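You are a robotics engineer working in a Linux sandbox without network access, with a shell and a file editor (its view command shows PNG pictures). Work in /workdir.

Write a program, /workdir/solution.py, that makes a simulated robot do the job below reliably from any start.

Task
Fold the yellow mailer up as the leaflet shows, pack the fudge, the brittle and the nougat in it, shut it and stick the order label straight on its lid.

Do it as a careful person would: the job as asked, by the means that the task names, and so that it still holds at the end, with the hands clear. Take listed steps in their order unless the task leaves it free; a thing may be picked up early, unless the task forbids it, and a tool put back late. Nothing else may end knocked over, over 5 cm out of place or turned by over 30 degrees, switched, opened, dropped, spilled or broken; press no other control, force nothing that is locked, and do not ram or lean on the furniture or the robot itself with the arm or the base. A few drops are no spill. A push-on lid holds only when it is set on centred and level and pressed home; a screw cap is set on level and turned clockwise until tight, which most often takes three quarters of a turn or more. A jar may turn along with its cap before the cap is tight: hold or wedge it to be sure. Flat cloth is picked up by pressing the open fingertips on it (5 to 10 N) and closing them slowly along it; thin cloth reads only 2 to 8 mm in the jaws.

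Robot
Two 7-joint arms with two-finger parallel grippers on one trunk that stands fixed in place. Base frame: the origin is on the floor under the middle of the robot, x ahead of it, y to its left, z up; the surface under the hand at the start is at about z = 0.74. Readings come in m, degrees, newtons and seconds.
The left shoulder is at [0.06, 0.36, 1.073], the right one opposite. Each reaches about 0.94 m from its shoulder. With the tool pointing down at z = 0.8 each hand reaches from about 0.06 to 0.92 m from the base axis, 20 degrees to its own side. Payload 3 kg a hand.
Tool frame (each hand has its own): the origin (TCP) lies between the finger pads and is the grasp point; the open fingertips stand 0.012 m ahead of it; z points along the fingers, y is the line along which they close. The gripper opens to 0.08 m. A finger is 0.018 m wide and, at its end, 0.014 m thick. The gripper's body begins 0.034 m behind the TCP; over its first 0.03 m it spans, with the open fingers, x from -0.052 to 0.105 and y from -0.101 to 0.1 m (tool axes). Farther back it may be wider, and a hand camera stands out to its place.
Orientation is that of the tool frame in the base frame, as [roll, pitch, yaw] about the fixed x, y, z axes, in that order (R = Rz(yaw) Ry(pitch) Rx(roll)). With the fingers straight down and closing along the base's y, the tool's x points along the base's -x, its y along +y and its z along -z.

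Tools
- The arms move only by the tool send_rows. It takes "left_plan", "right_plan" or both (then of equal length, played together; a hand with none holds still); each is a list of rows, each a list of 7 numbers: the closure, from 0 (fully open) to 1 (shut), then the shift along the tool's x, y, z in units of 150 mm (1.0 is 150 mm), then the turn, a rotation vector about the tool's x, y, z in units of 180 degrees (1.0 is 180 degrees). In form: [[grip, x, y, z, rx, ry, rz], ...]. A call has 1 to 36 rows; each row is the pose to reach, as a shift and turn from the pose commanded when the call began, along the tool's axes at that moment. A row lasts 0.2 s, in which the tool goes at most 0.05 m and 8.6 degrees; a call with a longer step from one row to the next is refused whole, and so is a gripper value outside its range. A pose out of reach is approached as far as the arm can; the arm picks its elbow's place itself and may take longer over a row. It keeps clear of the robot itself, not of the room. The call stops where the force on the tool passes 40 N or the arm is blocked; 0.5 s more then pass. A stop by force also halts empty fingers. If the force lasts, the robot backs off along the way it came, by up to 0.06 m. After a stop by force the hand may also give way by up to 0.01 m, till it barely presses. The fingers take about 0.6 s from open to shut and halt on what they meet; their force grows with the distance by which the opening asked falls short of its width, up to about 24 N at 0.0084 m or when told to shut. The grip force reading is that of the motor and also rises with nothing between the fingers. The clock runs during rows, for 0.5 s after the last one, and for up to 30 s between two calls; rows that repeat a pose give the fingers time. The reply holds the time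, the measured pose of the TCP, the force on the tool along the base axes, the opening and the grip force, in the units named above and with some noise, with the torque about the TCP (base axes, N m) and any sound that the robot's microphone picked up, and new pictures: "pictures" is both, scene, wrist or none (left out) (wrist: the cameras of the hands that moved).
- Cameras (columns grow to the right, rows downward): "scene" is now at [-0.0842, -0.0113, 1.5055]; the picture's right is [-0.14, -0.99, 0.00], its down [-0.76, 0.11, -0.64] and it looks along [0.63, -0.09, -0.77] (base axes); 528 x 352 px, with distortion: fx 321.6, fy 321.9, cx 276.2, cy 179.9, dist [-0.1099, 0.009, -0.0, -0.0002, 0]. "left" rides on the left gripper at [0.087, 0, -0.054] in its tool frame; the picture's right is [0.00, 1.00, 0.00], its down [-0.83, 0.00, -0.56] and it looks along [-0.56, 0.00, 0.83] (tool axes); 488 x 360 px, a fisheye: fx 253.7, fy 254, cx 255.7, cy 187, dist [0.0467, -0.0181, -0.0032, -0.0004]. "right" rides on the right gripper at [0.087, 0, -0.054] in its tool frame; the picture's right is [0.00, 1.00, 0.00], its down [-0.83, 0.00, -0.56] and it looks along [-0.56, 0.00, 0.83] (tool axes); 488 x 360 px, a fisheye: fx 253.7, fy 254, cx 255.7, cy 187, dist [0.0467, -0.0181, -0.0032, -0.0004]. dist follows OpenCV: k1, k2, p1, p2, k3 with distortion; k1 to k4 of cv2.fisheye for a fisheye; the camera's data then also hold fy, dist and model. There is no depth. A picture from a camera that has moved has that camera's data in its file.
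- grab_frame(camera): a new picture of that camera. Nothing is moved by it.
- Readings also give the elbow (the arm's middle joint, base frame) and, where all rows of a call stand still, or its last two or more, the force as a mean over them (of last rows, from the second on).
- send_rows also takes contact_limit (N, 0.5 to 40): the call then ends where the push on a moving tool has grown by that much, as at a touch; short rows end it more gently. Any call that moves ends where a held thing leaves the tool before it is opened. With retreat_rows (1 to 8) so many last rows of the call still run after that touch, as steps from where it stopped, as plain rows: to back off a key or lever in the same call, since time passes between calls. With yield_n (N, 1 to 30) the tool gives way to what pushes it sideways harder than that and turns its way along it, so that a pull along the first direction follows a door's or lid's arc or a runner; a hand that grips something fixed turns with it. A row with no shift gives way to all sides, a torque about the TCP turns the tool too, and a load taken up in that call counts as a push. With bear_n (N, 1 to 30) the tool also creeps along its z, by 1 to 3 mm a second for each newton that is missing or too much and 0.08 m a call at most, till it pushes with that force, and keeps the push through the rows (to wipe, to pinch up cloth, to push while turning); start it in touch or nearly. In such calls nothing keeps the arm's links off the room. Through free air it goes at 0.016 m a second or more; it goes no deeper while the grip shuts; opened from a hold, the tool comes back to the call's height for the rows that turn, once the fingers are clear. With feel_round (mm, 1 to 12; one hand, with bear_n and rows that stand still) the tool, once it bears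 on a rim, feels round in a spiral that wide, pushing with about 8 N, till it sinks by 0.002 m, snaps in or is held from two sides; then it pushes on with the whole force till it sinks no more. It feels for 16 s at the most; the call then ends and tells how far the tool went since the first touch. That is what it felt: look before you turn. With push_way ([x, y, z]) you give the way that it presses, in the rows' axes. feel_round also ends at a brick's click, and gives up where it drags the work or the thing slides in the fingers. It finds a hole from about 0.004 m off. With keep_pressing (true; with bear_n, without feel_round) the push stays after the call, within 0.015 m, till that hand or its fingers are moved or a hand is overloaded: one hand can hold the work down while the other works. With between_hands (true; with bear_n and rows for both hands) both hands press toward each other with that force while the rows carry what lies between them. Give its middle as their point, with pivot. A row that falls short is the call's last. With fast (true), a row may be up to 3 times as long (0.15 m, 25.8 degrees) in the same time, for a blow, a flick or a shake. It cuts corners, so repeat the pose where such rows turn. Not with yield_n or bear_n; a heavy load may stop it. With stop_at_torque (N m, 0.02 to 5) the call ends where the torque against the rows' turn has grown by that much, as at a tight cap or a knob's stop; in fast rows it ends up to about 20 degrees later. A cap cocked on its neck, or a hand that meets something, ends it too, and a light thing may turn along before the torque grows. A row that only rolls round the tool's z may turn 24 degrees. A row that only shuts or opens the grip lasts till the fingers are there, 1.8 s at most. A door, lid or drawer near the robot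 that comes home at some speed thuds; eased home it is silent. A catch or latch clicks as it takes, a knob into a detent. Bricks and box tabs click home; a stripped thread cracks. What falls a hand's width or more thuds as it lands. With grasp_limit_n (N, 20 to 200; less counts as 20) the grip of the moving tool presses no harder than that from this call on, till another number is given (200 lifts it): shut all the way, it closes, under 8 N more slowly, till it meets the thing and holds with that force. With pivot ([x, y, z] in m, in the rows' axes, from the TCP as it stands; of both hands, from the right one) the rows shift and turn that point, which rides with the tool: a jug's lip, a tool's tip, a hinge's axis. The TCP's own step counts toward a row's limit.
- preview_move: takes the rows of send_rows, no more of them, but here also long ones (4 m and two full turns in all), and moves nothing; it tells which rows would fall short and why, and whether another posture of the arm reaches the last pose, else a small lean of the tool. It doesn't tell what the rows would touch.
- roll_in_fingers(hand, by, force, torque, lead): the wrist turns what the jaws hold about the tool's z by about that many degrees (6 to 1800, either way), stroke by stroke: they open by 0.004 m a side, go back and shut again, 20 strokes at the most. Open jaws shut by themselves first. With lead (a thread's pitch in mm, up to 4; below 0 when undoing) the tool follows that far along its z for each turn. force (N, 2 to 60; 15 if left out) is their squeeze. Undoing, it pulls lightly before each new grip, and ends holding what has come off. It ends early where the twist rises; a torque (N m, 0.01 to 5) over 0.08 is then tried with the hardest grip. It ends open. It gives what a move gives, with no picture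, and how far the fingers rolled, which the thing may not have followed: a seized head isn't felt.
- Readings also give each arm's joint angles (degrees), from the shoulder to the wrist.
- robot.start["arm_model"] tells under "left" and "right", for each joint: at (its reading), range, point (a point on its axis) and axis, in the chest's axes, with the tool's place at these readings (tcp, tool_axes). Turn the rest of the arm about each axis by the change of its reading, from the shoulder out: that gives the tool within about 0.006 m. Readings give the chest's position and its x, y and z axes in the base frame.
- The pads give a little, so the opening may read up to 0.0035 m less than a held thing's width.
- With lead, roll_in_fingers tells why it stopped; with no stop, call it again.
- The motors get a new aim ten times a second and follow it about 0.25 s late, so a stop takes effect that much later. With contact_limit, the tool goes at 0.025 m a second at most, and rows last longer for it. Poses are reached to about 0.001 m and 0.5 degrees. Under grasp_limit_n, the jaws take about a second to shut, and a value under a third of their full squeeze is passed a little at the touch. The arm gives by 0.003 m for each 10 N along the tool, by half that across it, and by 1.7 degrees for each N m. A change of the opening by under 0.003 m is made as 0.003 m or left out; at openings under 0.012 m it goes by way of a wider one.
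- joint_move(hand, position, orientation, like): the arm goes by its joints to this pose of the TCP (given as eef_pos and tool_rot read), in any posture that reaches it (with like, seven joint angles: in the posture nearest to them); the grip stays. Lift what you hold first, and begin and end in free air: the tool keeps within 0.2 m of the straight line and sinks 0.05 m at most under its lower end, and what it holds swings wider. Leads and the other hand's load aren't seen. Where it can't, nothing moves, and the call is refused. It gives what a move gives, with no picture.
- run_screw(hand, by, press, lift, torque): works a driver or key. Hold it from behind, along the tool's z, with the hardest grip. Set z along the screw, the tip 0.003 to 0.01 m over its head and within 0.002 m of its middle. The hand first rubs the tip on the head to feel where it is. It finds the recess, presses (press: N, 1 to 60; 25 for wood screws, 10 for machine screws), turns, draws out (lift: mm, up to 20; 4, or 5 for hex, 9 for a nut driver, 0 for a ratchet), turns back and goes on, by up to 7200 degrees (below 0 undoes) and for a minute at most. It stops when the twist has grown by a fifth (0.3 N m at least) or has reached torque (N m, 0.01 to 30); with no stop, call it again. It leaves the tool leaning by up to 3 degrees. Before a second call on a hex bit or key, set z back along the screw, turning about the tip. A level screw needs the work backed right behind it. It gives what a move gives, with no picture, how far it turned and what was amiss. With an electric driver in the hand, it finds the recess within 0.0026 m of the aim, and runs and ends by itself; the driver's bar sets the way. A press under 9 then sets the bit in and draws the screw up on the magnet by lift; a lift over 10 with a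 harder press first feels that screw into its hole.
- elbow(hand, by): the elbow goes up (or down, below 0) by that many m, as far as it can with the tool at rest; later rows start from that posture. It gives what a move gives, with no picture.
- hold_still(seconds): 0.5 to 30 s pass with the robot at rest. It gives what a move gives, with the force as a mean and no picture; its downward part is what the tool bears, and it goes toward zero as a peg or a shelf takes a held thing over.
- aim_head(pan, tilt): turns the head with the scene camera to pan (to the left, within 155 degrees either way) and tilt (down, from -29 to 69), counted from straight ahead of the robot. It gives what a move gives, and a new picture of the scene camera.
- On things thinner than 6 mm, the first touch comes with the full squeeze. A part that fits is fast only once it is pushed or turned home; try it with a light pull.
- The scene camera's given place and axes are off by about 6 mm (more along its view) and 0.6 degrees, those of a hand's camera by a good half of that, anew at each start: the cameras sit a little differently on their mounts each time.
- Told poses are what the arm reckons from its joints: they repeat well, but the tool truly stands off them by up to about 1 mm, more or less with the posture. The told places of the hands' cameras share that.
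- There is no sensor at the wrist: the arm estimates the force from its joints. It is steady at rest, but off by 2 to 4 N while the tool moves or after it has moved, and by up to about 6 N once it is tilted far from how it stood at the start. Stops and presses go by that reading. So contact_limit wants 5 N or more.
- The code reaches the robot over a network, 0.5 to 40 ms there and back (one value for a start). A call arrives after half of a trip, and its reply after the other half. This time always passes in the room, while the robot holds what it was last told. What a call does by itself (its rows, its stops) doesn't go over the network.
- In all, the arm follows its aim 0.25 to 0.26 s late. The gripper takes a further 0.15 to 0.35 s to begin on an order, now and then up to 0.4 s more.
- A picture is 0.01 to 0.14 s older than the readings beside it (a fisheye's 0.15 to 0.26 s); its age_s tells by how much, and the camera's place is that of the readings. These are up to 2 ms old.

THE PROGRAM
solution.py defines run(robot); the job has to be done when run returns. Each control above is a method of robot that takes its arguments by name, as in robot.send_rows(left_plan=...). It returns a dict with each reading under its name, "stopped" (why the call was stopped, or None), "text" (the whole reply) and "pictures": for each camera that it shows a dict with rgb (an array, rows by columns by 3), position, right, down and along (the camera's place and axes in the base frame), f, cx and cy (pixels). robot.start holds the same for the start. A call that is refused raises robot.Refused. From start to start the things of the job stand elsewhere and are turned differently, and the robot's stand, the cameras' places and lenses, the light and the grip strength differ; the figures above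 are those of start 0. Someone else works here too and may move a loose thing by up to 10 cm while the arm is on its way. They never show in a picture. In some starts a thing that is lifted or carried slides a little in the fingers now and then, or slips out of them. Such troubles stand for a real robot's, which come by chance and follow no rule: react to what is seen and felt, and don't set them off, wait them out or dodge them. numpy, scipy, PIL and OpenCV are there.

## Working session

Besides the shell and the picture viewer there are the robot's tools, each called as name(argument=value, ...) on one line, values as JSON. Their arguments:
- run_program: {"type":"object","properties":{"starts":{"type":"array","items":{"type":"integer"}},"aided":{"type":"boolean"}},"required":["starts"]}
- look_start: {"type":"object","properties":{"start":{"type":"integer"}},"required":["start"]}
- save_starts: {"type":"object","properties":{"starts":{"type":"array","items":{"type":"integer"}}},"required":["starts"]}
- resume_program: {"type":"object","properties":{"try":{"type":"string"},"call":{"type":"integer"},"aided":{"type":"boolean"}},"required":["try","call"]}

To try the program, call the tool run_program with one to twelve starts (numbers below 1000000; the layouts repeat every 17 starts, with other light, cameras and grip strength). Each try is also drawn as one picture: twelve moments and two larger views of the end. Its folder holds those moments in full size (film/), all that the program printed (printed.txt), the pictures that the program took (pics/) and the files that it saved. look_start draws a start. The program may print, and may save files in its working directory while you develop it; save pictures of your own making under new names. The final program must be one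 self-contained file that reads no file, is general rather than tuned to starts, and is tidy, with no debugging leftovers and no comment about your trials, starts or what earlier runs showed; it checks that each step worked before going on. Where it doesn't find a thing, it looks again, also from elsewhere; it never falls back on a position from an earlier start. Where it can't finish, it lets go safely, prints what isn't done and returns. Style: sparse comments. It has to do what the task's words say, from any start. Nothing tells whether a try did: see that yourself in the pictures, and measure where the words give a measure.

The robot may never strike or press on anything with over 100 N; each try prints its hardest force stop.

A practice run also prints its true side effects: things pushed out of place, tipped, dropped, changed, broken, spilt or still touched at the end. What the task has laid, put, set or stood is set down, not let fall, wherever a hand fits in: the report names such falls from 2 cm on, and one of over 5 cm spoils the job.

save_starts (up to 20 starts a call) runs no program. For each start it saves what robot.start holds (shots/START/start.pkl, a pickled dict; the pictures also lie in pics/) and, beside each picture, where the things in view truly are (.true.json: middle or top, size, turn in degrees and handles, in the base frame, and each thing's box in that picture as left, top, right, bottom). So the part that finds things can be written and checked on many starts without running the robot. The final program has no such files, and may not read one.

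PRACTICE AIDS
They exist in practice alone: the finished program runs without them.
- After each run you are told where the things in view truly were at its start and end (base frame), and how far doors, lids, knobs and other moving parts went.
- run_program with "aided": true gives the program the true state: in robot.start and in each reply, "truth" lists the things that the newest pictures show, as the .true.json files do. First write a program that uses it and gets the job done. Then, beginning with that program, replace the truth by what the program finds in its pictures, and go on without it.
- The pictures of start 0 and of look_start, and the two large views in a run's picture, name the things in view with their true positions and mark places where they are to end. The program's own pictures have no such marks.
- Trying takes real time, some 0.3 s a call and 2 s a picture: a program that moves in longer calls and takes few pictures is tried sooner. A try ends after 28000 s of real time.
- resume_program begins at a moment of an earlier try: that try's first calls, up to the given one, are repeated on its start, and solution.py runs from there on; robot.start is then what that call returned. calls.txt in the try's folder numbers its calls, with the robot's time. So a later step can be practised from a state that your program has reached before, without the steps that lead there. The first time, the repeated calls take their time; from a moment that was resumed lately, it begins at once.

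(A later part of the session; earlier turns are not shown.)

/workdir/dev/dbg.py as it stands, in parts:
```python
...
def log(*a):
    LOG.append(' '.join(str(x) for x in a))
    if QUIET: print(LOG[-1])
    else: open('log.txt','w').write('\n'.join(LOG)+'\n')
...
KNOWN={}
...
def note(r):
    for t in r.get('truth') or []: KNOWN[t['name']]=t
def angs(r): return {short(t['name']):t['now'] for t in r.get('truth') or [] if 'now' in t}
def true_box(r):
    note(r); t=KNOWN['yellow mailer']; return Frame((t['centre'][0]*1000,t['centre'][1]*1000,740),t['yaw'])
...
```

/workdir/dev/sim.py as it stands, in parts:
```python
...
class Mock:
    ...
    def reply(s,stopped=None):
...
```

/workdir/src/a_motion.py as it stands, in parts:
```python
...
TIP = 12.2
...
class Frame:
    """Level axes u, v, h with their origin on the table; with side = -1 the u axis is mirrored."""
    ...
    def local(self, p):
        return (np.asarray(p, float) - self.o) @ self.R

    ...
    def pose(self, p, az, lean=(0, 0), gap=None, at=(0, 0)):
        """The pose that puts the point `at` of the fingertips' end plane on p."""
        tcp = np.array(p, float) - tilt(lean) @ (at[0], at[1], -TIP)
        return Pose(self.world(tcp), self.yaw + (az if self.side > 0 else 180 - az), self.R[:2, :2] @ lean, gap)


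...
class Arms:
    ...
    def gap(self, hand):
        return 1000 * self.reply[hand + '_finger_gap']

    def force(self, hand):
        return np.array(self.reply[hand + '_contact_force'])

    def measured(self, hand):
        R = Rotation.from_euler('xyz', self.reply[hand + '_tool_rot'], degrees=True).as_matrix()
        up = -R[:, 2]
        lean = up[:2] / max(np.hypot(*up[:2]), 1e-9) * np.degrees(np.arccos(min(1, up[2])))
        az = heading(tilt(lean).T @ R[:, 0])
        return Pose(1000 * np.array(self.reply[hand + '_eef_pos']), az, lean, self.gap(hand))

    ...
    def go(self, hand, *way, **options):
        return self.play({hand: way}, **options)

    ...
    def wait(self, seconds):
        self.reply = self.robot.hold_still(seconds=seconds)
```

```bash
cd /workdir; cat dev/dbg.py dev/f4.py dev/g1.py
```

```text
LOG=[]
def log(*a):
    LOG.append(' '.join(str(x) for x in a))
    if QUIET: print(LOG[-1])
    else: open('log.txt','w').write('\n'.join(LOG)+'\n')
QUIET=False
KNOWN={}
def short(n): return ''.join(w[0] for w in n[14:].split())
def note(r):
    for t in r.get('truth') or []: KNOWN[t['name']]=t
def angs(r): return {short(t['name']):t['now'] for t in r.get('truth') or [] if 'now' in t}
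def true_box(r):
    note(r); t=KNOWN['yellow mailer']; return Frame((t['centre'][0]*1000,t['centre'][1]*1000,740),t['yaw'])
def rep(a,tag,F=None):
    r=a.reply; note(r); t=KNOWN.get('yellow mailer'); s=''
    if F is None and t: F=true_box(r)
    for h in HANDS:
        m=a.measured(h); p=F.local(m.p) if F else m.p
        if p[2]<200 or not F: s+=f" {h[0].upper()}{np.round(p,1).tolist()} F{np.round(a.force(h)@F.R if F else a.force(h),1).tolist()} g{a.gap(h):.1f}/{r[h+'_grip_force']:.0f}".replace(', ',',')
    for x in r.get('truth') or []:
        if x['name'].endswith('lid wing') and abs(x['now'])<20 and 'bw' not in angs(r) and F: s=f" bw~{np.degrees(np.arccos(np.clip((F.local(np.array(x['centre'])*1000)[1]-58.9)/116,-1,1)))-KNOWN.get('yellow mailer lid',{}).get('now',0)/2:.0f}"+s; break
    extra=[l[:200] for l in r['text'].split('\n') if 'as far as' in l or 'sound' in l or 'heard' in l]
    log(tag,r['time_s'],' '.join(f'{k}={v:.{int(abs(v)<5)}f}' for k,v in angs(r).items() if abs(v)>0.4),f"[{t['centre'][0]*1000:.0f},{t['centre'][1]*1000:.0f},{t['centre'][2]*1000:.0f} y{t['yaw']} t{t['tilt']}]" if t else '',s,(r['stopped'] or '')[:60],*extra,a.robot.notes() if QUIET else '')
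    if QUIET and tag[-1]=='!': a.robot.shot(tag,**getattr(a.robot,'view',{}))
def arc(a0, a1, by=8):
    return np.linspace(a0, a1, int(np.ceil(abs(a1 - a0) / by)) + 1)

def corner(H, v, h, yaw=20):
    """An upright hand, camera outward and turned by yaw, whose leading fingertip corner is at (0, v, h)."""
    return H.pose((0, v, h), yaw - 90, (0, 0), 0, at=(0, 8.75 * cos(yaw) + 13.3 * abs(sin(yaw))))

def behind(H, L, t, lean=15, bite=12, gap=40, push=1):
    """The hand whose fingertips reach `bite` past the edge of a panel of length L that stands at the angle t."""
    v, h = -(L - push) * cos(t) - 1.4 * sin(t), L * sin(t) + 1.4 - 1.4 * cos(t)
    pitch = min(np.interp(t, (85, 130), (lean, 24)), 15 + 0.45 * max(h - bite * (sin(t) if t > 90 else 1), 0))
    along = max(t, 90 - pitch)
    bite = min(bite, (h - 1.5 - 17.5 * sin(pitch)) / sin(along))
    return H.pose((0, v + bite * cos(along), h - bite * sin(along)), -90, (0, -pitch), gap, at=(0, 8.75))

def crack(a, hand, H, L, hold, top, by, pre):
    other = OTHER[hand]
    holder = hold(H.sub(0, 2))
    a.play({hand: [corner(H, -L - 7, 80), corner(H, -L - 7, 7)], other: [holder.but((0, 0, 80)), holder.but((0, 0, 7))]})
    a.go(hand, corner(H, -L - 7, -0.4), corner(H, -L + 2, -0.4), step=2.5); rep(a, 'touch')
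    a.go(other, holder.but((0, 0, -7)), step=2.2); rep(a, 'hold')
    H = H.sub(0, 2)
    on = lambda t, r: corner(H, -r * cos(t), r * sin(t) - 0.4)
    a.go(hand, on(0, L - pre[0]), step=2); rep(a, 'pre')
    for t0, t1 in ((0, top / 2), (top / 2, top)):
        a.go(hand, *[on(t, L - np.interp(t, (0, 20), pre)) for t in arc(t0, t1, by)[1:]]); rep(a, 'c%d!' % t1)
    a.wait(1); a.go(hand, on(top * 0.9, L - 2), on(top * 0.8, L + 2), *[on(t, L + 14) for t in arc(top * 0.7, top * 0.4)], step=15); rep(a, 'let go!')
    return H

def front(a, B, hand):
    L = 58.4
    H = crack(a, hand, B.sub(-25, -58.9), L, lambda H: H.pose((0, 96, 2.8), 90, (0, 18), 70, at=(0, 8.75)), 45, 2.5, (3, 3))
    a.go(hand, behind(H, L, 16, push=-12), behind(H, L, 16), step=8); rep(a, 'in!')
    for t0, t1 in ((16, 55), (55, 90), (90, 135)):
        a.go(hand, *[behind(H, L, t) for t in arc(t0, t1, 5)[1:]]); rep(a, 'f%d!' % t1)
    a.go(hand, *[behind(H, L, t, bite=14).but((0, 0, -np.interp(t, (134, 153), (0, 7)))) for t in arc(136, 154, 2)], step=2); rep(a, 'over')
    a.wait(8); rep(a, 'held')
    a.go(hand, *[behind(H, L + 3, t) for t in arc(145, 75)], behind(H, L + 50, 65)); rep(a, 'off!')
    a.go(OTHER[hand], a.aim[OTHER[hand]].but((0, 0, 110))); rep(a, 'free')

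def back(a, B, hand):
    other = OTHER[hand]; L = 226.6
    H = crack(a, hand, B.sub(0, 58.9, 180), L, lambda H: H.pose((0, 76, 2.8), 90, (0, -4), 70, at=(0, -8.75)), 36, 1.3, (2, 3))
    at = lambda t, **k: behind(H, L, t, **{'bite': 22, 'push': VAR[1], 'lean': VAR[0], **k})
    a.go(hand, at(4, push=-10), step=15); a.go(hand, at(4), step=6); rep(a, 'in!')
    for t0, t1, by in ((4, 30, 2), (30, 45, 3), (45, 60, 3), (60, 84, 4)):
        a.go(hand, *map(at, arc(t0, t1, by)[1:])); rep(a, 'b%d!' % t1)
    a.wait(2)
    a.go(hand, *[at(t, push=-2) for t in arc(76, 26, 6)]); rep(a, 'rest!')
    side = 1 if H.R[0, 0] * SIDE > 0 else -1
    holder = H.pose((side * 190, 59, 2.8), 90 - 90 * side, (side * 15, 0), 70, at=(side * 8.75, 0))
    a.go(other, a.aim[other].but((0, 0, 90)), holder.but((0, 0, 90)), holder.but((0, 0, 7)))
    a.go(other, holder.but((0, 0, -5)), step=2.2); rep(a, 'side!')
    a.go(hand, *map(at, arc(26, 125, 5)[1:])); rep(a, 'b125!')
    low = lambda t: behind(H, L, t, lean=24, bite=176, push=2).but((0, 0, -np.interp(t, (134, 147), (0, 6.5))))
    a.go(hand, at(125, lean=24), low(125), step=15); rep(a, 'slid!')
    a.go(hand, *map(low, arc(125, 149, 2)), step=2.5); rep(a, 'over!')
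    for t in arc(153, TOP, 4):
        a.wait(4); a.go(hand, low(t), step=1.5); rep(a, 'over%d' % t)
    a.wait(8); rep(a, 'held')
    a.go(hand, *[low(t) for t in arc(TOP, 118, 5)], low(115).but(H.R @ (0, -80, 10)), step=8); rep(a, 'off!')
    a.play({hand: [a.aim[hand].but(H.R @ (0, -20, 130))], other: [holder.but((0, 0, 100))]}); rep(a, 'end!')
HAND = {1: "right", -1: "left"}; LEAN = 8
def arc(a0, a1, by=8):
    return np.linspace(a0, a1, int(np.ceil(abs(a1 - a0) / by)) + 1)

def clamp(B, side, h=32, gap=0):
    return B.half(side).pose((74, -58.9, h), 0, (LEAN, 0), gap)

def hold(a, B, side, press=3):
    hand = HAND[side]
    a.go(hand, clamp(B, side, 90, 40).but(B.R @ (0, -4, 0)), clamp(B, side, 32, 40).but(B.R @ (0, -4, 0)))
    a.go(hand, clamp(B, side, 32, 14), clamp(B, side), clamp(B, side), clamp(B, side))
    if press: a.go(hand, clamp(B, side, 32 - press), step=2)

def release(a, B, side):
    hand = HAND[side]
    a.go(hand, clamp(B, side), clamp(B, side, 32, 30), clamp(B, side, 32, 30), clamp(B, side, 100, 30))

def carry(a, B, G, side):
    hold(a, B, side, 0); rep(a, 'pinched!')
    a.go(HAND[side], *[clamp(Frame(B.o + t * (G.o - B.o), B.yaw + t * wrap(G.yaw - B.yaw)), side) for t in np.linspace(0, 1, 6)], step=20, swing=5)

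BACK_EAR = np.array([(-55, 44, 30, 15, 32, -3, 78), (-25, 46, 30, 15, 32, -3, 78), (0, 48, 32, 13, 30, 0, 78), (30, 48, 30, -5, 28, 0, 72), (60, 46, 35, -45, 24, -13, 56),
                     (100, 36, 38, -75, 14, -15, 40), (135, 36, 38, -84, 8, -12, 28)]).T
def ear_pose(S, k, t, r, h, az, lean, gap, wall=90):
    """The outer or hind fingertip behind an ear (k = 1 front, -1 back) that stands at the angle t."""
    along, push = np.array([cos(t), k * sin(t)]), np.array([-sin(t), k * cos(t)])
    x, y = np.array([cos(az), sin(az)]), np.array([-sin(az), cos(az)])
    p = np.array([94.9, -k * 58.9]) + r * along - (8.75 * abs(push @ x) + 6.65 * abs(push @ y) + 1.4) * push
    p[1] -= k * (h + 8) * cos(wall)
    return S.pose((*(p - 8 * sin(np.array(lean))), h), az, lean, gap, at=y * (gap / 2 + 6.65))

def ears(a, B, side):
    S, hand = B.half(side), HAND[side]
    def b(t):
        r, h, az, out, fore, gap = (np.interp(t, BACK_EAR[0], x) for x in BACK_EAR[1:])
        return ear_pose(S, -1, t, r, h, az, (out, fore), gap)
    a.go(hand, b(-55).but(S.R @ (50, 0, 70)), b(-55).but(S.R @ (30, 0, 10)), b(-55)); rep(a, 'be!')
    for t0, t1 in ((-55, 0), (0, 45), (45, 90), (90, 135)):
        a.go(hand, *map(b, arc(t0, t1, 8)[1:])); rep(a, 'be%d!' % t1)
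    a.wait(3)
    a.go(hand, *map(b, arc(125, 70, 12)), b(70).but(S.R @ (10, -10, 50))); rep(a, 'be off!')
    f = lambda t: ear_pose(S, 1, t, 30, 37, 0, (0, 0), 76)
    a.go(hand, f(-50).but((0, 0, 50)), f(-50)); rep(a, 'fe!')
    for t0, t1 in ((-50, 90), (90, 145)):
        a.go(hand, *map(f, arc(t0, t1, 10)[1:])); rep(a, 'fe%d!' % t1)
    a.wait(3)
    a.go(hand, *map(f, arc(130, 60, 12)), f(60).but((0, 0, 60))); rep(a, 'fe off!')

def straighten(a, B, side):
    poke = lambda v, out=0: B.half(side).pose((122 + out, v, 130), 0, (30, 0), 0, at=(0, -13.3))
    a.go(HAND[side], poke(20, 70), poke(115, 70), poke(115)); rep(a, 'behind!')
    a.go(HAND[side], poke(45), poke(45), poke(70), step=8); rep(a, 'poked!')
    a.go(HAND[side], poke(70, 70)); rep(a, 'away')

def rolled(B, side, t, h=32):
    """The holder's pose with the blank tipped by t about the side crease next to it."""
    u, z = 98.3 - 24.3 * cos(t) + h * sin(t), 24.3 * sin(t) + h * cos(t)
    return B.half(side).pose((u, -58.9, z), 0, (8 + t, 0), 0)

def wall_pose(S, t, push=2):
    """Shut fingers that carry the edge of the straight side strip at the angle t."""
    lean, az, bite = np.interp(t, (10, 30, 60, 95), (20, 25, 20, 5)), np.interp(t, (35, 75), (0, -90)), np.interp(t, (10, 35), (14, 17))
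    edge = (98.3, 1.4) + (123.7 - push) * np.array([cos(t), sin(t)]) + 1.4 * np.array([sin(t), -cos(t)])
    along = max(t, 90 - lean)
    u, h = edge - bite * np.array([cos(along), sin(along)])
    return S.pose((u, np.interp(t, (45, 92), (-5, -22)), h), az, (lean, 0), 0, at=(-8.75 * abs(cos(az)) - 13.3 * abs(sin(az)), 0))

def over_pose(S, k, r, gap, t=91):
    """The inner fingertip on the inner wall, which is folded over by k."""
    d = lambda x: np.array([cos(x), sin(x)])
    u, h = (98.3, 1.4) + 59.1 * d(t) + 6.7 * d(t + k / 2) + r * d(t + k) + 1.4 * d(t + k - 90)
    return S.pose((u, -22, h), -90, (0, 0), gap, at=(-13.3 - gap / 2, 0))

def side_wall(a, B, side, first):
    S, hand, other = B.half(side), HAND[side], HAND[-side]
    a.go(other, rolled(B, -side, 9).but((0, 0, 2)), step=3, swing=3); rep(a, 'rolled!')
    a.go(hand, wall_pose(S, 10, -20).but((0, 0, 80)), wall_pose(S, 10, -20), wall_pose(S, 10, -8), wall_pose(S, 10)); rep(a, 'under!')
    a.go(other, clamp(B, -side, 33), step=3, swing=2); a.go(other, clamp(B, -side, 29), step=1.5); rep(a, 'lowered!')
    a.go(hand, *[wall_pose(S, t) for t in arc(10, 45, 3)[1:]], *[wall_pose(S, t) for t in arc(45, 92, 5)[1:]]); rep(a, 's92!')
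    a.go(hand, *[over_pose(S, 35, 46, 56).but(gap=g) for g in (0, 14, 28, 42, 56, 56, 56)]); rep(a, 'open!')
    at = lambda u, h, gap, roll=0, fore=-8: S.pose((u, -22, h), -90, (roll, fore), gap)
    a.go(hand, *[over_pose(S, k, 46, 56) for k in arc(35, 80, 6)[1:]], at(86, 53, 56), step=8); rep(a, 'flat!')
    a.go(hand, at(81, 52, 44), at(81, 52, 44), step=5); rep(a, 'astride!')
    poke = lambda v, out=0: B.half(-side).pose((122 + out, v, 130), 0, (30, 0), 0, at=(0, -13.3))
    if first:
        release(a, B, -side); rep(a, 'released')
        a.go(other, poke(-40, 70), poke(115, 70), poke(115)); rep(a, 'behind!')
        a.go(other, poke(40), poke(40), step=8); rep(a, 'poked!')
    latch(a, B, side)
    if first: a.go(other, poke(80), poke(80, 70), poke(-40, 70)); rep(a, 'away')

def latch(a, B, side):
    S, hand = B.half(side), HAND[side]
    at = lambda u, h, gap, roll=0, fore=-8: S.pose((u, -22, h), -90, (roll, fore), gap)
    a.go(hand, at(82, 22, 42, -7), step=6); rep(a, 'down!')
    a.go(hand, *[at(100.5 - max(g, 12) / 2, 22, g, -7) for g in (35, 28, 21, 14, 14, 14, 14)]); rep(a, 'near!')
    a.go(hand, at(94, 20, 14, -3), step=2)
    a.go(hand, at(94, 12, 14, -3), step=2); rep(a, 'palm')
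    a.go(hand, *[at(95, 12, 0, -3)] * 5); rep(a, 'shut!')
    a.go(hand, at(95, 9, 0, -3), step=2); rep(a, 'pressed')
    a.go(hand, *[at(95, 12, 20)] * 5); rep(a, 'opened')
    a.go(hand, at(95, 8, 20), step=2); rep(a, 'home!')
    a.go(hand, at(95, 22, 20), at(93, 90, 30)); rep(a, 'done!')

def body(a, B):
    a.go('right', a.aim['right'].but((0, -60, 60)), Pose((520, -330, 1000), -90)); a.go('left', a.aim['left'].but((0, 60, 100)), clamp(B, -1, 200, 40))
    G = Frame((620, 0, 740), -90)
    carry(a, B, G, -1); rep(a, 'carried!')
    a.go('left', clamp(G, -1, 29), step=2); rep(a, 'pressed')
    ears(a, G, 1); rest(a, G)

def rest(a, G):
    side_wall(a, G, 1, True)
    if abs(angs(a.reply).get('riw', 90) - 90) > 8 or angs(a.reply).get('row', 99) < 80: return
    G = true_box(a.reply); hold(a, G, 1); rep(a, 'held!')
    ears(a, G, -1); side_wall(a, G, -1, False)
    release(a, G, 1)
    a.go('left', clamp(G, -1, 160, 40).but(G.R @ (-150, 0, 0))); a.go('right', clamp(G, 1, 160, 40).but(G.R @ (150, 0, 0))); rep(a, 'box!')

def run(robot):
    a = Arms(robot); body(a, true_box(a.reply))
```

```bash
cd /workdir; cat dev/h1.py dev/x4.py dev/x5.py; cat lg lf
```

```text
def on_lid(l, s, n=0):
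    """(v, h) of the point s along the lid and n off its inner face; l is 0 with the lid upright and 90 with it shut."""
    return np.array([58.9 - s * sin(l) - n * cos(l), 60.9 + s * cos(l) - n * sin(l)])

def on_flap(l, f, r, n=0):
    return on_lid(l, 114.3 + r * cos(f) - n * sin(f), r * sin(f) + n * cos(f))

def side_grip(B, side, h=36, gap=0):
    return B.half(side).pose((95, -33, h), -90, (0, -14), gap)

def hold_side(a, B, side):
    hand = HAND[side]
    a.go(hand, side_grip(B, side, 100, 50).but(B.R @ (0, -20, 0)), side_grip(B, side, 36, 50))
    a.go(hand, side_grip(B, side, 36, 22), *[side_grip(B, side)] * 3)
    a.go(hand, side_grip(B, side, 33), step=2); rep(a, 'holding')

def drop_side(a, B, side):
    a.go(HAND[side], side_grip(B, side), *[side_grip(B, side, 36, 40)] * 3, side_grip(B, side, 100, 40).but(B.R @ (0, -20, 0)), side_grip(B, side, 150, 40).but(B.half(side).R @ (130, -40, 0)))

def flap_grip(B, side, l, f, gap=0, r=30):
    return B.half(side).pose((50, *on_flap(l, f, r)), 0, (0, -l - f), gap)

def take_flap(a, B, side):
    hand, at = HAND[side], lambda gap, r=30: flap_grip(B, side, 0, 0, gap, r)
    a.go(hand, at(76, 75).but(B.half(side).R @ (120, -30, 0)), at(76, 75), at(76)); rep(a, 'over flap')
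    a.go(hand, at(20), *[at(0)] * 3); rep(a, 'pinched!')

def wing(a, B, side):
    S, hand = B.half(side), HAND[side]
    def held(t, gap=0, out=0):
        r = 27 + out
        return S.pose((87 + r * cos(t), *on_lid(0, 78 + out, r * sin(t))), -t, (38 * cos(t), -38 * sin(t)), gap)
    a.go(hand, held(0, 70, 70).but(S.R @ (20, -60, 0)), held(0, 70, 50), held(0, 70)); rep(a, 'astride!')
    a.go(hand, held(0, 20), *[held(0)] * 3); rep(a, 'pinched!')
    a.go(hand, *map(held, arc(0, 100, 6))); rep(a, 'turned!')
    a.wait(3)
    a.go(hand, *map(held, arc(92, 58, 9)), *[held(58, 40)] * 3, held(58, 40, 45)); rep(a, 'off!')
    def push(u, n, gap):
        return S.pose((u, *on_lid(0, 58, n)), 0, (64, 0), gap, at=(0, -gap / 2))
    a.go(hand, push(170, 15, 56).but((0, 0, 50)), push(125, 15, 56)); rep(a, 'beside!')
    a.go(hand, push(78, 17, 56), step=8); rep(a, 'w90!')
    a.go(hand, *[push(78, np.interp(g, (25, 56), (22, 17)), g) for g in (45, 35, 25, 25, 25)], push(59, 22, 25), step=8); rep(a, 'w130!')
    a.go(hand, *[push(59, 15.6, 17)] * 4); rep(a, 'squeezed!')
    a.wait(3)
    a.go(hand, *[push(59, 20, 44)] * 3, push(125, 20, 44), push(190, 20, 44).but((0, 0, 60))); rep(a, 'out!')

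def flap(a, B, side):
    S, hand = B.half(side), HAND[side]
    at = lambda l, f, gap=0, r=30: flap_grip(B, side, l, f, gap, r)
    a.go(hand, *[at(-35 * t, 112 * t) for t in np.linspace(0, 1, 14)]); rep(a, 'bent!')
    a.wait(3)
    a.go(hand, at(-28, 90), at(-18, 66), *[at(-18, 66, 44)] * 3, at(-18, 66, 44, 85)); rep(a, 'off!')

def shut(a, B, side):
    S, hand = B.half(side), HAND[side]
    def tent(l, s, front, back):
        return S.pose((20, *on_lid(l, s, (front - back) / 2)), 0, (0, -l), front + back)
    def span(l, f, s):
        back, front = on_lid(l, s, -1.4), on_flap(l, f, 30, -1.4)
        return S.pose((20, *(back + front) / 2), 0, (0, -heading(back - front)), np.linalg.norm(back - front))
    a.go(hand, tent(-14, 175, 24, 40), tent(-14, 145, 24, 40)); rep(a, 'on!')
    a.go(hand, tent(-14, 108, 24, 40), step=6); rep(a, 'p110!')
    a.go(hand, tent(-8, 106, 26, 25), tent(-5, 105, 27, 12), *[span(-2, 110, 104)] * 3, step=6); rep(a, 'tent!')
    a.go(hand, span(-1, 111, 96), span(0, 112, 88), step=6); rep(a, 'span!')
    drop_side(a, B, -side); rep(a, 'free')
    for l0, l1 in ((0, 40), (40, 58), (58, 64), (64, 70)):
        a.go(hand, *[span(l, 112, 88) for l in arc(l0, l1, 3)[1:]]); rep(a, 'l%d!' % l1)
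    def at(l, lean, gap):
        return S.pose((20, *on_lid(l, 88, -1.4)), 0, (0, -lean), gap, at=(0, gap / 2))
    a.go(hand, at(70, 20, 46), at(71, 10, 56), at(72, 5, 70), at(72, 5, 70)); rep(a, 'open!')
    a.go(hand, *[at(l, 5, 70) for l in arc(72, 88, 3)]); rep(a, 'l88!')
    a.go(hand, at(90, 5, 70).but((0, 0, -6)), step=1.5); rep(a, 'home!')
    a.wait(3)
    a.go(hand, at(90, 5, 70).but((0, 0, 8)), step=3); a.go(hand, at(90, 5, 70).but((0, 0, 80))); rep(a, 'up')
    a.wait(20); rep(a, 'shut!')

def lean_lid(a, B, side):
    hand, at = HAND[side], lambda l, f, gap=0, r=30: flap_grip(B, side, l, f, gap, r)
    take_flap(a, B, side)
    a.go(hand, *[at(-34 * t, 8 * t) for t in np.linspace(0, 1, 8)]); rep(a, 'leaned!')
    a.wait(2)
    a.go(hand, at(-12, 0), *[at(-12, 0, 50)] * 3, at(-12, 0, 50, 75), at(-12, 0, 50, 75).but(B.half(side).R @ (160, -60, 0))); rep(a, 'lid back')

def pack(a, B):
    hand = 'left'
    for name, u in (('fudge', 46), ('brittle', 0), ('nougat', -46)):
        t = KNOWN[name]; p = np.array(t['centre'][:2]) * 1000; az = 150 + wrap(t['yaw'] - 150, 180)
        at = lambda h, gap: Pose((*p, 740 + TIP + h), az, gap=gap)
        a.go(hand, a.aim[hand].but(p=(*a.aim[hand].p[:2], 900)), at(140, 62), at(30, 62)); a.go(hand, at(7, 62), step=8)
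        a.go(hand, *[at(7, 30)] * 4); rep(a, name)
        put = lambda h, gap=30: B.pose((u, 0, h), -90, (0, 0), gap)
        a.go(hand, at(100, 30), put(100), put(40)); a.go(hand, put(19), step=6); rep(a, 'in')
        a.go(hand, *[put(19, 47)] * 3, put(100, 47)); rep(a, 'packed')
        log(name, np.round(B.local(np.array(KNOWN[name]['centre']) * 1000), 1), KNOWN[name]['yaw'])
    a.go(hand, B.pose((-200, -40, 150), -90))
def run(robot):
    global HOLD, SIDE, VAR, TOP; TOP = 164
    HOLD = 4; SIDE = -1; VAR = (35, 2)
    a = Arms(robot); B = true_box(a.reply)
    front(a, B, 'left')
    back(a, true_box(a.reply), 'right')
    body(a, true_box(a.reply))
def lab(a, F, tag):
    a.reply = a.robot.hold_still(seconds=0.5); r = a.robot.grab_frame(camera='left'); note(r); r = a.robot.grab_frame(camera='scene'); note(r)
    t = KNOWN['order label']; log(tag, np.round(F.local(np.array(t['centre']) * 1000), 1), {k: v for k, v in t.items() if k not in ('name', 'centre', 'box')}, a.force('right'), a.gap('right'), a.reply['text'][-200:] if 'heard' in a.reply['text'] else '')
def run(robot):
    a = Arms(robot); B = true_box(a.reply); a.aim['left'].gap = 40; a.aim['right'].gap = 70
    F = Frame((460, -359.5, 740), -112)
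    at = lambda v, h, gap, F=F, u=0: F.pose((u, v, h), 0, (0, -54), gap)
    a.go('right', B.pose((100, -50, 200), 0), at(-70, 150, 30)); rep(a, 'pre', F)
    a.go('left', B.pose((0, -100, 250), 0), F.pose((-150, 0, 140), 180, (-35, 0))); rep(a, 'cam', F)
    a.go('right', at(-60, 76, 30)); a.go('right', at(-28, 76, 30), step=8); rep(a, 'astride', F); lab(a, F, 'astride')
    a.go('right', *[at(-28, 76, g) for g in (22, 14, 7, 0, 0, 0)]); rep(a, 'shut', F); lab(a, F, 'shut')
    a.go('right', at(-25, 90, 0), step=4); rep(a, 'up', F); lab(a, F, 'up')
    a.go('right', at(-14, 115, 0), step=4); rep(a, 'up', F); lab(a, F, 'up2')
    a.go('right', at(-14, 150, 0), step=6); rep(a, 'up', F); lab(a, F, 'up3')
    a.go('left', B.pose((-100, -100, 250), 0), B.pose((-130, 0, 130), 180, (-35, 0)))
    a.go('right', at(-20, 150, 0, B, 24)); rep(a, 'over', B); lab(a, B, 'over')
#!/bin/bash
# lg START [p]: log of the latest run on that start (p: with hand positions)
d=$(ls -d /workdir/runs/*_start$1 | tail -1); echo $d
if [ "$2" = p ]; then cut -c1-230 $d/log.txt; else sed -E 's/ g[0-9.]+\/[0-9]+//g; s/ ([LR])\[[^]]*\] F/ \1/g' $d/log.txt | cut -c1-200; fi
#!/bin/bash
./lg $1 $2 | sed -E 's/ (low|lwt|liw|row|rwt|riw|rlw|llw|tf)=-?[0-2]\.[0-9]//g; s/ \[[-0-9,]+ y[-0-9.]+ t0\]//; s/ (lfe|rfe|lbe|rbe|low|row|lwt|rwt|liw|riw|fw)=(8[89]|9[01])//g; s/ +/ /g' | cut -c1-${W:-150}
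```

```bash
cd /workdir; ls -ld --time-style=full-iso runs/0[2-5]* | awk '{print $7,$9}' | cut -c1-8,19- | tr '\n' ';'; echo; cat runs/050*/log.txt | cut -c1-330; grep " TIME " runs/050*/calls.txt | tail -2; tail -3 runs/050*/calls.txt; ls runs/050*; cat runs/050*/printed.txt | tail -20
```

```text
02:26:56 runs/020_start14;02:26:57 runs/020_start6;02:26:57 runs/021_start3;02:26:57 runs/021_start8;02:26:57 runs/022_start3;02:26:57 runs/022_start8;02:26:59 runs/023_start9;02:26:59 runs/025_start26;02:26:59 runs/025_start43;02:26:59 runs/025_start60;02:26:59 runs/025_start9;02:26:59 runs/026_start43;02:27:01 runs/026_start9;02:27:01 runs/027_start26;02:27:01 runs/027_start60;02:27:01 runs/027_start9;02:27:01 runs/028_start43;02:27:01 runs/028_start9;02:27:02 runs/029_start43;02:27:02 runs/029_start9;02:27:02 runs/030_start43;02:27:02 runs/030_start9;02:27:04 runs/031_start9;02:27:04 runs/032_start9;02:27:06 runs/033_start9;02:27:06 runs/034_start9;02:27:07 runs/035_start9;02:27:09 runs/036_start9;02:27:09 runs/037_start9;02:27:10 runs/038_start9;02:27:10 runs/039_start9;02:27:10 runs/040_start9;02:27:11 runs/041_start9;02:27:11 runs/042_start9;02:27:12 runs/043_start9;02:27:12 runs/044_start9;02:27:14 runs/045_start9;02:27:15 runs/046_start9;02:27:15 runs/047_start9;03:40:37 runs/048_start9;04:18:01 runs/049_start9;04:28:56 runs/050_start9;
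pre 514.4 lwt=92 lfe=90 low=90 llw=91 l=91 fw=89 tf=88 bw=91 rwt=88 rlw=91 [618,0,741 y-90.0 t0]  L[-574.0,-136.9,162.2] F[-1.4,1.9,0.8] g39.7/0 R[-0.5,-79.6,158.3] F[-1.1,1.8,1.0] g30.4/0  
cam 524.8 rwt=88 row=90 riw=92 rlw=91 rbe=90 fw=89 tf=88 l=91 bw=91 llw=91 [618,0,741 y-90.0 t0]  L[-157.2,0.2,148.0] F[-3.7,2.9,-0.3] g39.7/0 R[-0.4,-79.4,158.1] F[-1.0,1.1,0.2] g30.4/0  
astride 527.1 rwt=88 row=90 riw=92 rlw=91 rbe=90 fw=89 tf=88 l=91 bw=91 llw=91 [618,0,741 y-90.0 t0]  L[-157.1,-0.2,148.2] F[-2.2,2.7,-0.3] g39.7/0 R[0.2,-37.9,83.4] F[0.4,-0.3,1.2] g30.4/0  
astride [ 0.5  0.2 75. ] {'size': [0.056, 0.08, 0.0], 'yaw': -112.0, 'tilt': 0, 'foot_top_z': [0.815, 0.816]} [-0.1 -0.4  1.7] 30.4 
shut 530.3 rwt=88 row=90 riw=92 rlw=91 rbe=90 fw=89 tf=88 l=91 bw=91 llw=91 [618,0,741 y-90.0 t0]  L[-156.8,-0.4,148.2] F[-2.3,3.0,0.2] g39.7/0 R[0.2,-35.5,89.2] F[0.9,2.0,19.2] g0.8/27  
shut [ 0.1  1.1 83. ] {'size': [0.056, 0.08, 0.0], 'yaw': -112.0, 'tilt': 0, 'foot_top_z': [0.815, 0.83]} [ 2.4 -1.1 19.1] 0.6 
up 532.6 rwt=88 row=90 riw=92 rlw=91 rbe=90 fw=89 tf=88 l=91 bw=91 llw=91 [618,0,741 y-90.0 t0]  L[-156.7,-0.2,148.1] F[-2.2,2.9,0.3] g39.7/0 R[-0.0,-34.6,97.3] F[0.0,2.1,0.5] g0.4/28  
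up [ 0.1  1.1 87. ] {'size': [0.056, 0.08, 0.0], 'yaw': -112.0, 'tilt': 14, 'foot_top_z': [0.815, 0.838]} [ 1.7 -0.7  0.6] 0.4 
up 535.5 rwt=88 row=90 riw=92 rlw=91 rbe=90 fw=89 tf=88 l=91 bw=91 llw=91 [618,0,741 y-90.0 t0]  L[-156.8,-0.1,148.1] F[-2.5,3.2,0.7] g39.7/0 R[0.4,-24.0,122.6] F[-2.1,0.8,-0.7] g0.4/28  
up2 [ 0.1  6.5 99. ] {'size': [0.056, 0.08, 0.0], 'yaw': -112.0, 'tilt': 37, 'foot_top_z': [0.815, 0.863]} [ 1.5  1.8 -0.7] 0.4 
up 538.3 rwt=88 row=90 riw=92 rlw=91 rbe=90 fw=89 tf=88 l=91 bw=91 llw=91 [618,0,741 y-90.0 t0]  L[-156.8,-0.3,148.1] F[-2.3,2.6,0.7] g39.7/0 R[-0.1,-24.3,157.8] F[-0.8,1.7,0.5] g0.4/28  
up3 [  0.4   5.6 133. ] {'size': [0.056, 0.08, 0.0], 'yaw': -112.0, 'tilt': 41, 'foot_top_z': [0.847, 0.898]} [1.9 0.2 0.4] 0.4 
over 554.0 lwt=92 l=91 llw=91 rwt=88 fw=89 tf=88 rlw=91 riw=92 row=90 bw=91 rbe=90 [618,0,741 y-90.0 t0]  L[-136.7,-0.3,139.9] F[-0.5,3.9,-1.0] g39.7/0 R[24.6,-29.6,157.3] F[0.5,1.4,0.6] g0.4/28  
over [ 24.  -0. 132.] {'size': [0.056, 0.08, 0.0], 'yaw': -90.0, 'tilt': 41, 'foot_top_z': [0.847, 0.898]} [ 1.  -0.8  1.1] 0.4 
229 555.0 s hold_still
230 555.0 s grab_frame
231 555.0 s grab_frame
calls.txt
film
film.png
log.txt
pics
printed.txt
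solution.py
```

```bash
cd /workdir; ls runs/050*/pics | tail -30; python dev/sheet.py 9 left 3; cat dev/sheet.py; grep -c . runs/050*/calls.txt; tail -12 runs/050*/calls.txt
```

```text
254_left.json
254_left.png
255_scene.json
255_scene.png
258_left.json
258_left.png
259_scene.json
259_scene.png
262_left.json
262_left.png
263_scene.json
263_scene.png
266_left.json
266_left.png
267_scene.json
267_scene.png
270_left.json
270_left.png
271_scene.json
271_scene.png
277_left.json
277_left.png
278_scene.json
278_scene.png
['254_left', '258_left', '262_left', '266_left', '270_left', '277_left']
import sys,glob
from PIL import Image
d=sorted(glob.glob('/workdir/runs/*_start'+sys.argv[1]))[-1]; F=sorted(glob.glob(d+'/pics/*'+sys.argv[2]+'.png')); cols=int(sys.argv[3]) if len(sys.argv)>3 else 3
if len(sys.argv)>4: F=eval('F['+sys.argv[4]+']')
I=[Image.open(f).convert('RGB') for f in F]; w,h=max(i.size[0] for i in I),max(i.size[1] for i in I)
o=Image.new('RGB',(w*cols,h*-(-len(I)//cols)))
for k,i in enumerate(I): o.paste(i,(k%cols*w,k//cols*h))
o.save('/workdir/v/a.png'); print([f.split('/')[-1][:-4] for f in F])
231
220 536.6 s grab_frame
221 538.3 s send_rows
222 539.3 s hold_still
223 539.3 s grab_frame
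224 539.3 s grab_frame
225 543.8 s send_rows
226 548.3 s send_rows
227 551.9 s send_rows
228 554.0 s send_rows
229 555.0 s hold_still
230 555.0 s grab_frame
231 555.0 s grab_frame
```

View /workdir/v/a.png

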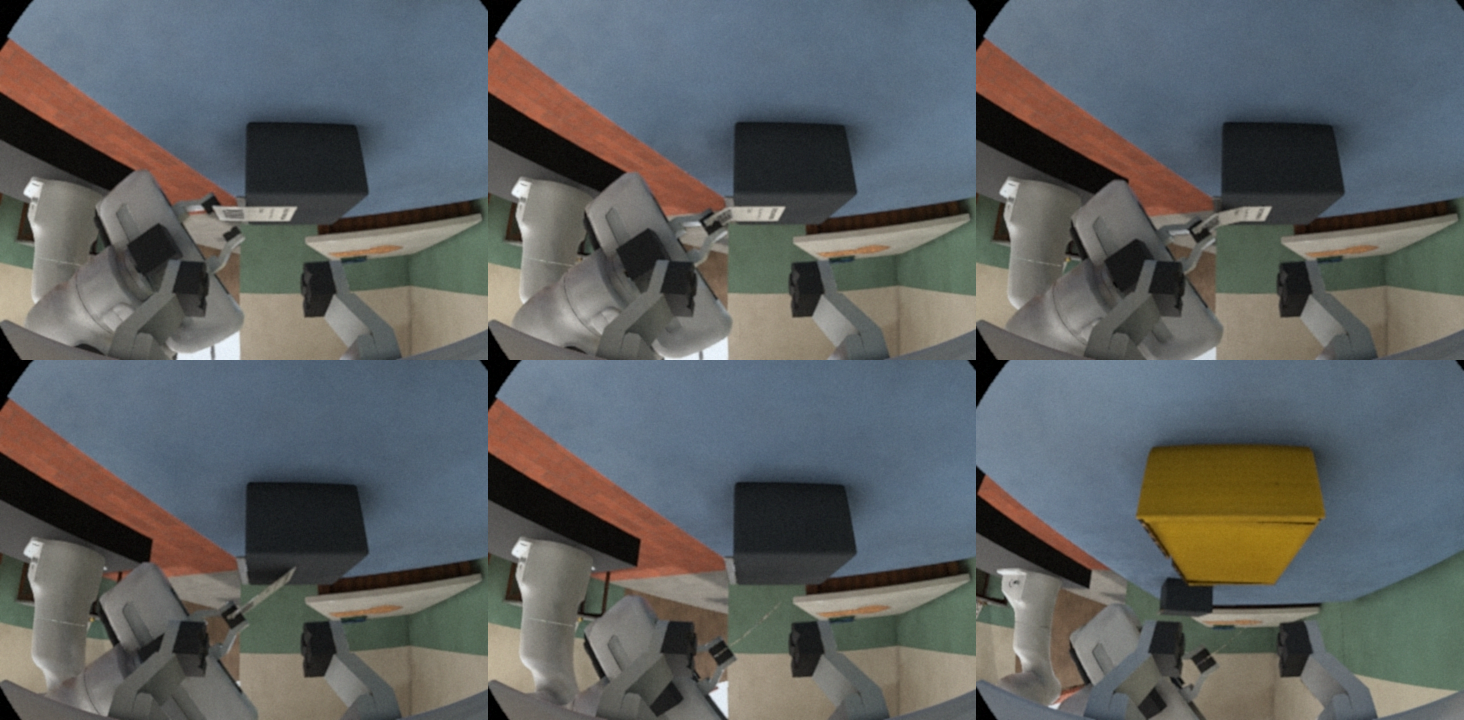

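```bash
cd /workdir; cat > dev/x5.py <<'E'
def lab(a, F, tag):
    r = a.robot.grab_frame(camera='left'); note(r)
    t = KNOWN['order label']; log(tag, np.round(F.local(np.array(t['centre']) * 1000), 1), {k: v for k, v in t.items() if k not in ('name', 'centre', 'box', 'size')}, np.round(a.force('right') @ F.R, 1), a.gap('right'), a.reply['text'][-200:] if 'heard' in a.reply['text'] else '', a.reply['stopped'], np.round(F.local(a.measured('right').p), 1), angs(r).get('l'), true_box(r).o)
def run(robot):
    a = Arms(robot); B = Frame((618, 0, 740), -90); a.aim['left'].gap = 40; a.aim['right'].gap = 0
    at = lambda v, h, gap, F=B, u=24: F.pose((u, v, h), 0, (0, -54), gap)
    a.aim['right'] = at(-20, 150, 0)
    a.go('left', B.pose((-70, 0, 125), 180, (-35, 0)))
    a.go('right', at(-10, 112, 0)); a.go('right', at(-10.5, 103, 0), step=3); lab(a, B, 'touch')
    a.go('right', at(-17, 92, 0), at(-21.5, 82, 0), step=3); lab(a, B, 'mid')
    a.go('right', at(-24, 74, 0), step=2); a.wait(2); lab(a, B, 'low')
    low = lambda v, h, g: B.pose((24, v, h), 0, (0, -54), g, at=(0, -g / 2))
    a.go('right', *[low(-24, 74, g) for g in (4, 8, 12, 16, 20, 20, 20)]); lab(a, B, 'open')
    a.go('right', low(-34, 74, 20), step=2); lab(a, B, 'back')
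    a.go('right', low(-55, 74, 20), step=3); lab(a, B, 'back2')
    a.go('right', low(-70, 110, 20)); lab(a, B, 'up')
    a.go('right', B.pose((24, 25, 100), 0, gap=0), B.pose((24, 25, 66), 0, gap=0)); a.go('right', B.pose((24, 25, 58 + TIP - TIP), 0, gap=0), step=2); lab(a, B, 'press')
    a.go('right', B.pose((24, 25, 70), 0, gap=0), B.pose((24, -25, 70), 0, gap=0), B.pose((24, -25, 66), 0, gap=0)); a.go('right', B.pose((24, -25, 58), 0, gap=0), step=2); lab(a, B, 'press2')
    a.go('right', B.pose((24, -25, 130), 0, gap=0)); lab(a, B, 'end')
E
cat src/a_motion.py dev/dbg.py dev/g1.py dev/h1.py dev/x5.py > solution.py; ls runs/050*
```

```text
calls.txt
film
film.png
log.txt
pics
printed.txt
solution.py
```

resume_program(try="050_start9", call=231, aided=true)

```text
start 9: the program ran to its end; ended at 578 s after 25 calls; force stops 0; side effects: none; picture: runs/051_start9/film.png
truly, at the start (base frame, m): yellow mailer middle [0.629, -0.001, 0.741], turned -172.0 degrees; fudge middle [0.499, 0.239, 0.748], turned 129.0 degrees; yellow mailer inside top [0.629, -0.005, 0.743], turned -172.0 degrees; brittle middle [0.656, 0.316, 0.748], turned -70.0 degrees; nougat middle [0.496, 0.387, 0.748], turned 102.0 degrees; order label middle [0.46, -0.359, 0.815], turned -112.0 degrees; yellow mailer right back ear middle [0.522, -0.105, 0.741], turned to 0.0 degrees (shut 90.0, open 0.0); yellow mailer right lid wing middle [0.547, -0.192, 0.741], turned to 0.0 degrees (shut 90.0, open 0.0); yellow mailer right outer wall middle [0.502, -0.02, 0.741], turned to -0.0 degrees (shut 90.0, open 0.0); yellow mailer back wall middle [0.642, -0.089, 0.741], turned to -0.0 degrees (shut 90.0, open 0.0); yellow mailer right wall top middle [0.469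, -0.025, 0.741], turned to 0.0 degrees (shut 90.0, open 0.0); yellow mailer right inner wall middle [0.437, -0.029, 0.741], turned to 0.0 degrees (shut 90.0, open 0.0); yellow mailer lid middle [0.654, -0.175, 0.741], turned to -0.0 degrees (shut 90.0, open 0.0); yellow mailer right front ear middle [0.496, 0.068, 0.741], turned to -0.0 degrees (shut 90.0, open 0.0); yellow mailer tuck flap middle [0.666, -0.257, 0.741], turned to -0.0 degrees (shut 90.0, open 0.0); yellow mailer front wall middle [0.616, 0.086, 0.741], turned to 0.0 degrees (shut 90.0, open 0.0)
truly, at the end (base frame, m): order label middle [0.616, -0.025, 0.8], turned -90.0 degrees; yellow mailer left wall top middle [0.616, 0.095, 0.8], turned to 92.1 degrees (shut 90.0, open 0.0); yellow mailer lid middle [0.616, -0.001, 0.798], turned to 91.5 degrees (shut 90.0, open 0.0); yellow mailer left lid wing middle [0.617, 0.086, 0.776], turned to 91.3 degrees (shut 90.0, open 0.0); yellow mailer left inner wall middle [0.616, 0.091, 0.771], turned to 87.2 degrees (shut 90.0, open 0.0); yellow mailer left outer wall middle [0.616, 0.098, 0.771], turned to 89.5 degrees (shut 90.0, open 0.0); yellow mailer right wall top middle [0.614, -0.096, 0.801], turned to 87.5 degrees (shut 90.0, open 0.0); yellow mailer tuck flap middle [0.559, 0.0, 0.77], turned to 88.0 degrees (shut 90.0, open 0.0); yellow mailer front wall middle [0.556, 0.0, 0.771], turned to 89.3 degrees (shut 90.0, open 0.0); yellow mailer right lid wing middle [0.614, -0.087, 0.776], turned to 91.0 degrees (shut 90.0, open 0.0); yellow mailer right inner wall middle [0.614, -0.092, 0.772], turned to 91.8 degrees (shut 90.0, open 0.0); yellow mailer right outer wall middle [0.614, -0.099, 0.771], turned to 89.5 degrees (shut 90.0, open 0.0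); yellow mailer back wall middle [0.673, -0.001, 0.771], turned to 90.8 degrees (shut 90.0, open 0.0); label feeder middle [0.5, -0.375, 0.777], turned -112.0 degrees; leaflet middle [0.926, 0.328, 0.873], turned -81.0 degrees
truly, parts that move: yellow mailer right back ear turns from 90 (shut) to 0 (open) degrees: 0 at the start, 0 to 0 on the way, 0 at the end; yellow mailer right lid wing turns from 90 (shut) to 0 (open) degrees: 0 at the start, 0 to 91 on the way, 91 at the end; yellow mailer right outer wall turns from 90 (shut) to 0 (open) degrees: -0 at the start, -0 to 89.5 on the way, 89.5 at the end; yellow mailer back wall turns from 90 (shut) to 0 (open) degrees: -0 at the start, -0 to 91.2 on the way, 90.8 at the end; yellow mailer right wall top turns from 90 (shut) to 0 (open) degrees: 0 at the start, 0 to 87.5 on the way, 87.5 at the end; yellow mailer right inner wall turns from 90 (shut) to 0 (open) degrees: 0 at the start, 0 to 91.8 on the way, 91.8 at the end; yellow mailer lid turns from 90 (shut) to 0 (open) degrees: -0 at the start, -0 to 91.5 on the way, 91.5 at the end; yellow mailer right front ear turns from 90 (shut) to 0 (open) degrees: -0 at the start, -0 to 89.5 on the way, 89.5 at the end
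```

```bash
cd /workdir; cut -c1-250 runs/051*/log.txt; python dev/sheet.py 9 left 4
```

```text
touch [24. 11. 86.] {'yaw': -90.0, 'tilt': 38, 'foot_top_z': [0.801, 0.851]} [0.1 1.9 0.6] 0.4  None [ 23.9 -20.2 109.7] 91.2 [618.   0. 740.]
mid [24.  5. 76.] {'yaw': -90.0, 'tilt': 19, 'foot_top_z': [0.801, 0.83]} [-1.1  2.9  1.6] 0.4  None [ 24.6 -31.3  89.5] 91.1 [618.   0. 740.]
low [24.  3. 71.] {'yaw': -90.0, 'tilt': 7, 'foot_top_z': [0.801, 0.822]} [-0.5  1.2  1.1] 0.4  None [ 24.1 -34.2  80.7] 91.1 [617.   0. 740.]
open [24.  3. 73.] {'yaw': -90.0, 'tilt': 2, 'foot_top_z': [0.801, 0.824]} [-1.8  0.9 -0.1] 20.400000000000002  None [ 24.2 -28.4  89. ] 91.1 [615.   0. 740.]
back [25. -1. 70.] {'yaw': -90.0, 'tilt': 14, 'foot_top_z': [0.801, 0.819]} [-1.   3.1  0.7] 20.400000000000002  None [ 24.4 -37.6  89.3] 91.1 [615.  -1. 740.]
back2 [25. -2. 60.] {'yaw': -90.0, 'tilt': 2, 'foot_top_z': [0.798, 0.802]} [0.  1.7 0.1] 20.400000000000002  None [ 23.8 -58.5  89.1] 91.1 [615.  -1. 740.]
up [25. -2. 60.] {'yaw': -90.0, 'tilt': 2, 'foot_top_z': [0.798, 0.802]} [-1.9  1.3  1.5] 20.400000000000002  None [ 23.9 -74.1 125.3] 91.1 [615.  -1. 740.]
press [25. -2. 60.] {'yaw': -90.0, 'tilt': 2, 'foot_top_z': [0.798, 0.802]} [ 3.1 -2.1  9.4] 0.0  None [23.9 25.1 73.7] 91.4 [615.  -1. 740.]
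press2 [25. -2. 60.] {'yaw': -90.0, 'tilt': 2, 'foot_top_z': [0.798, 0.802]} [ 1.6 -1.8  3.5] 0.0  None [ 23.7 -25.1  71.8] 91.5 [615.  -1. 740.]
end [25. -2. 60.] {'yaw': -90.0, 'tilt': 2, 'foot_top_z': [0.798, 0.802]} [1.3 0.1 0.2] 0.0  None [ 24.4 -24.5 142.3] 91.5 [615.  -1. 740.]
['285_left', '287_left', '290_left', '292_left', '294_left', '296_left', '298_left', '301_left', '304_left', '306_left']
```

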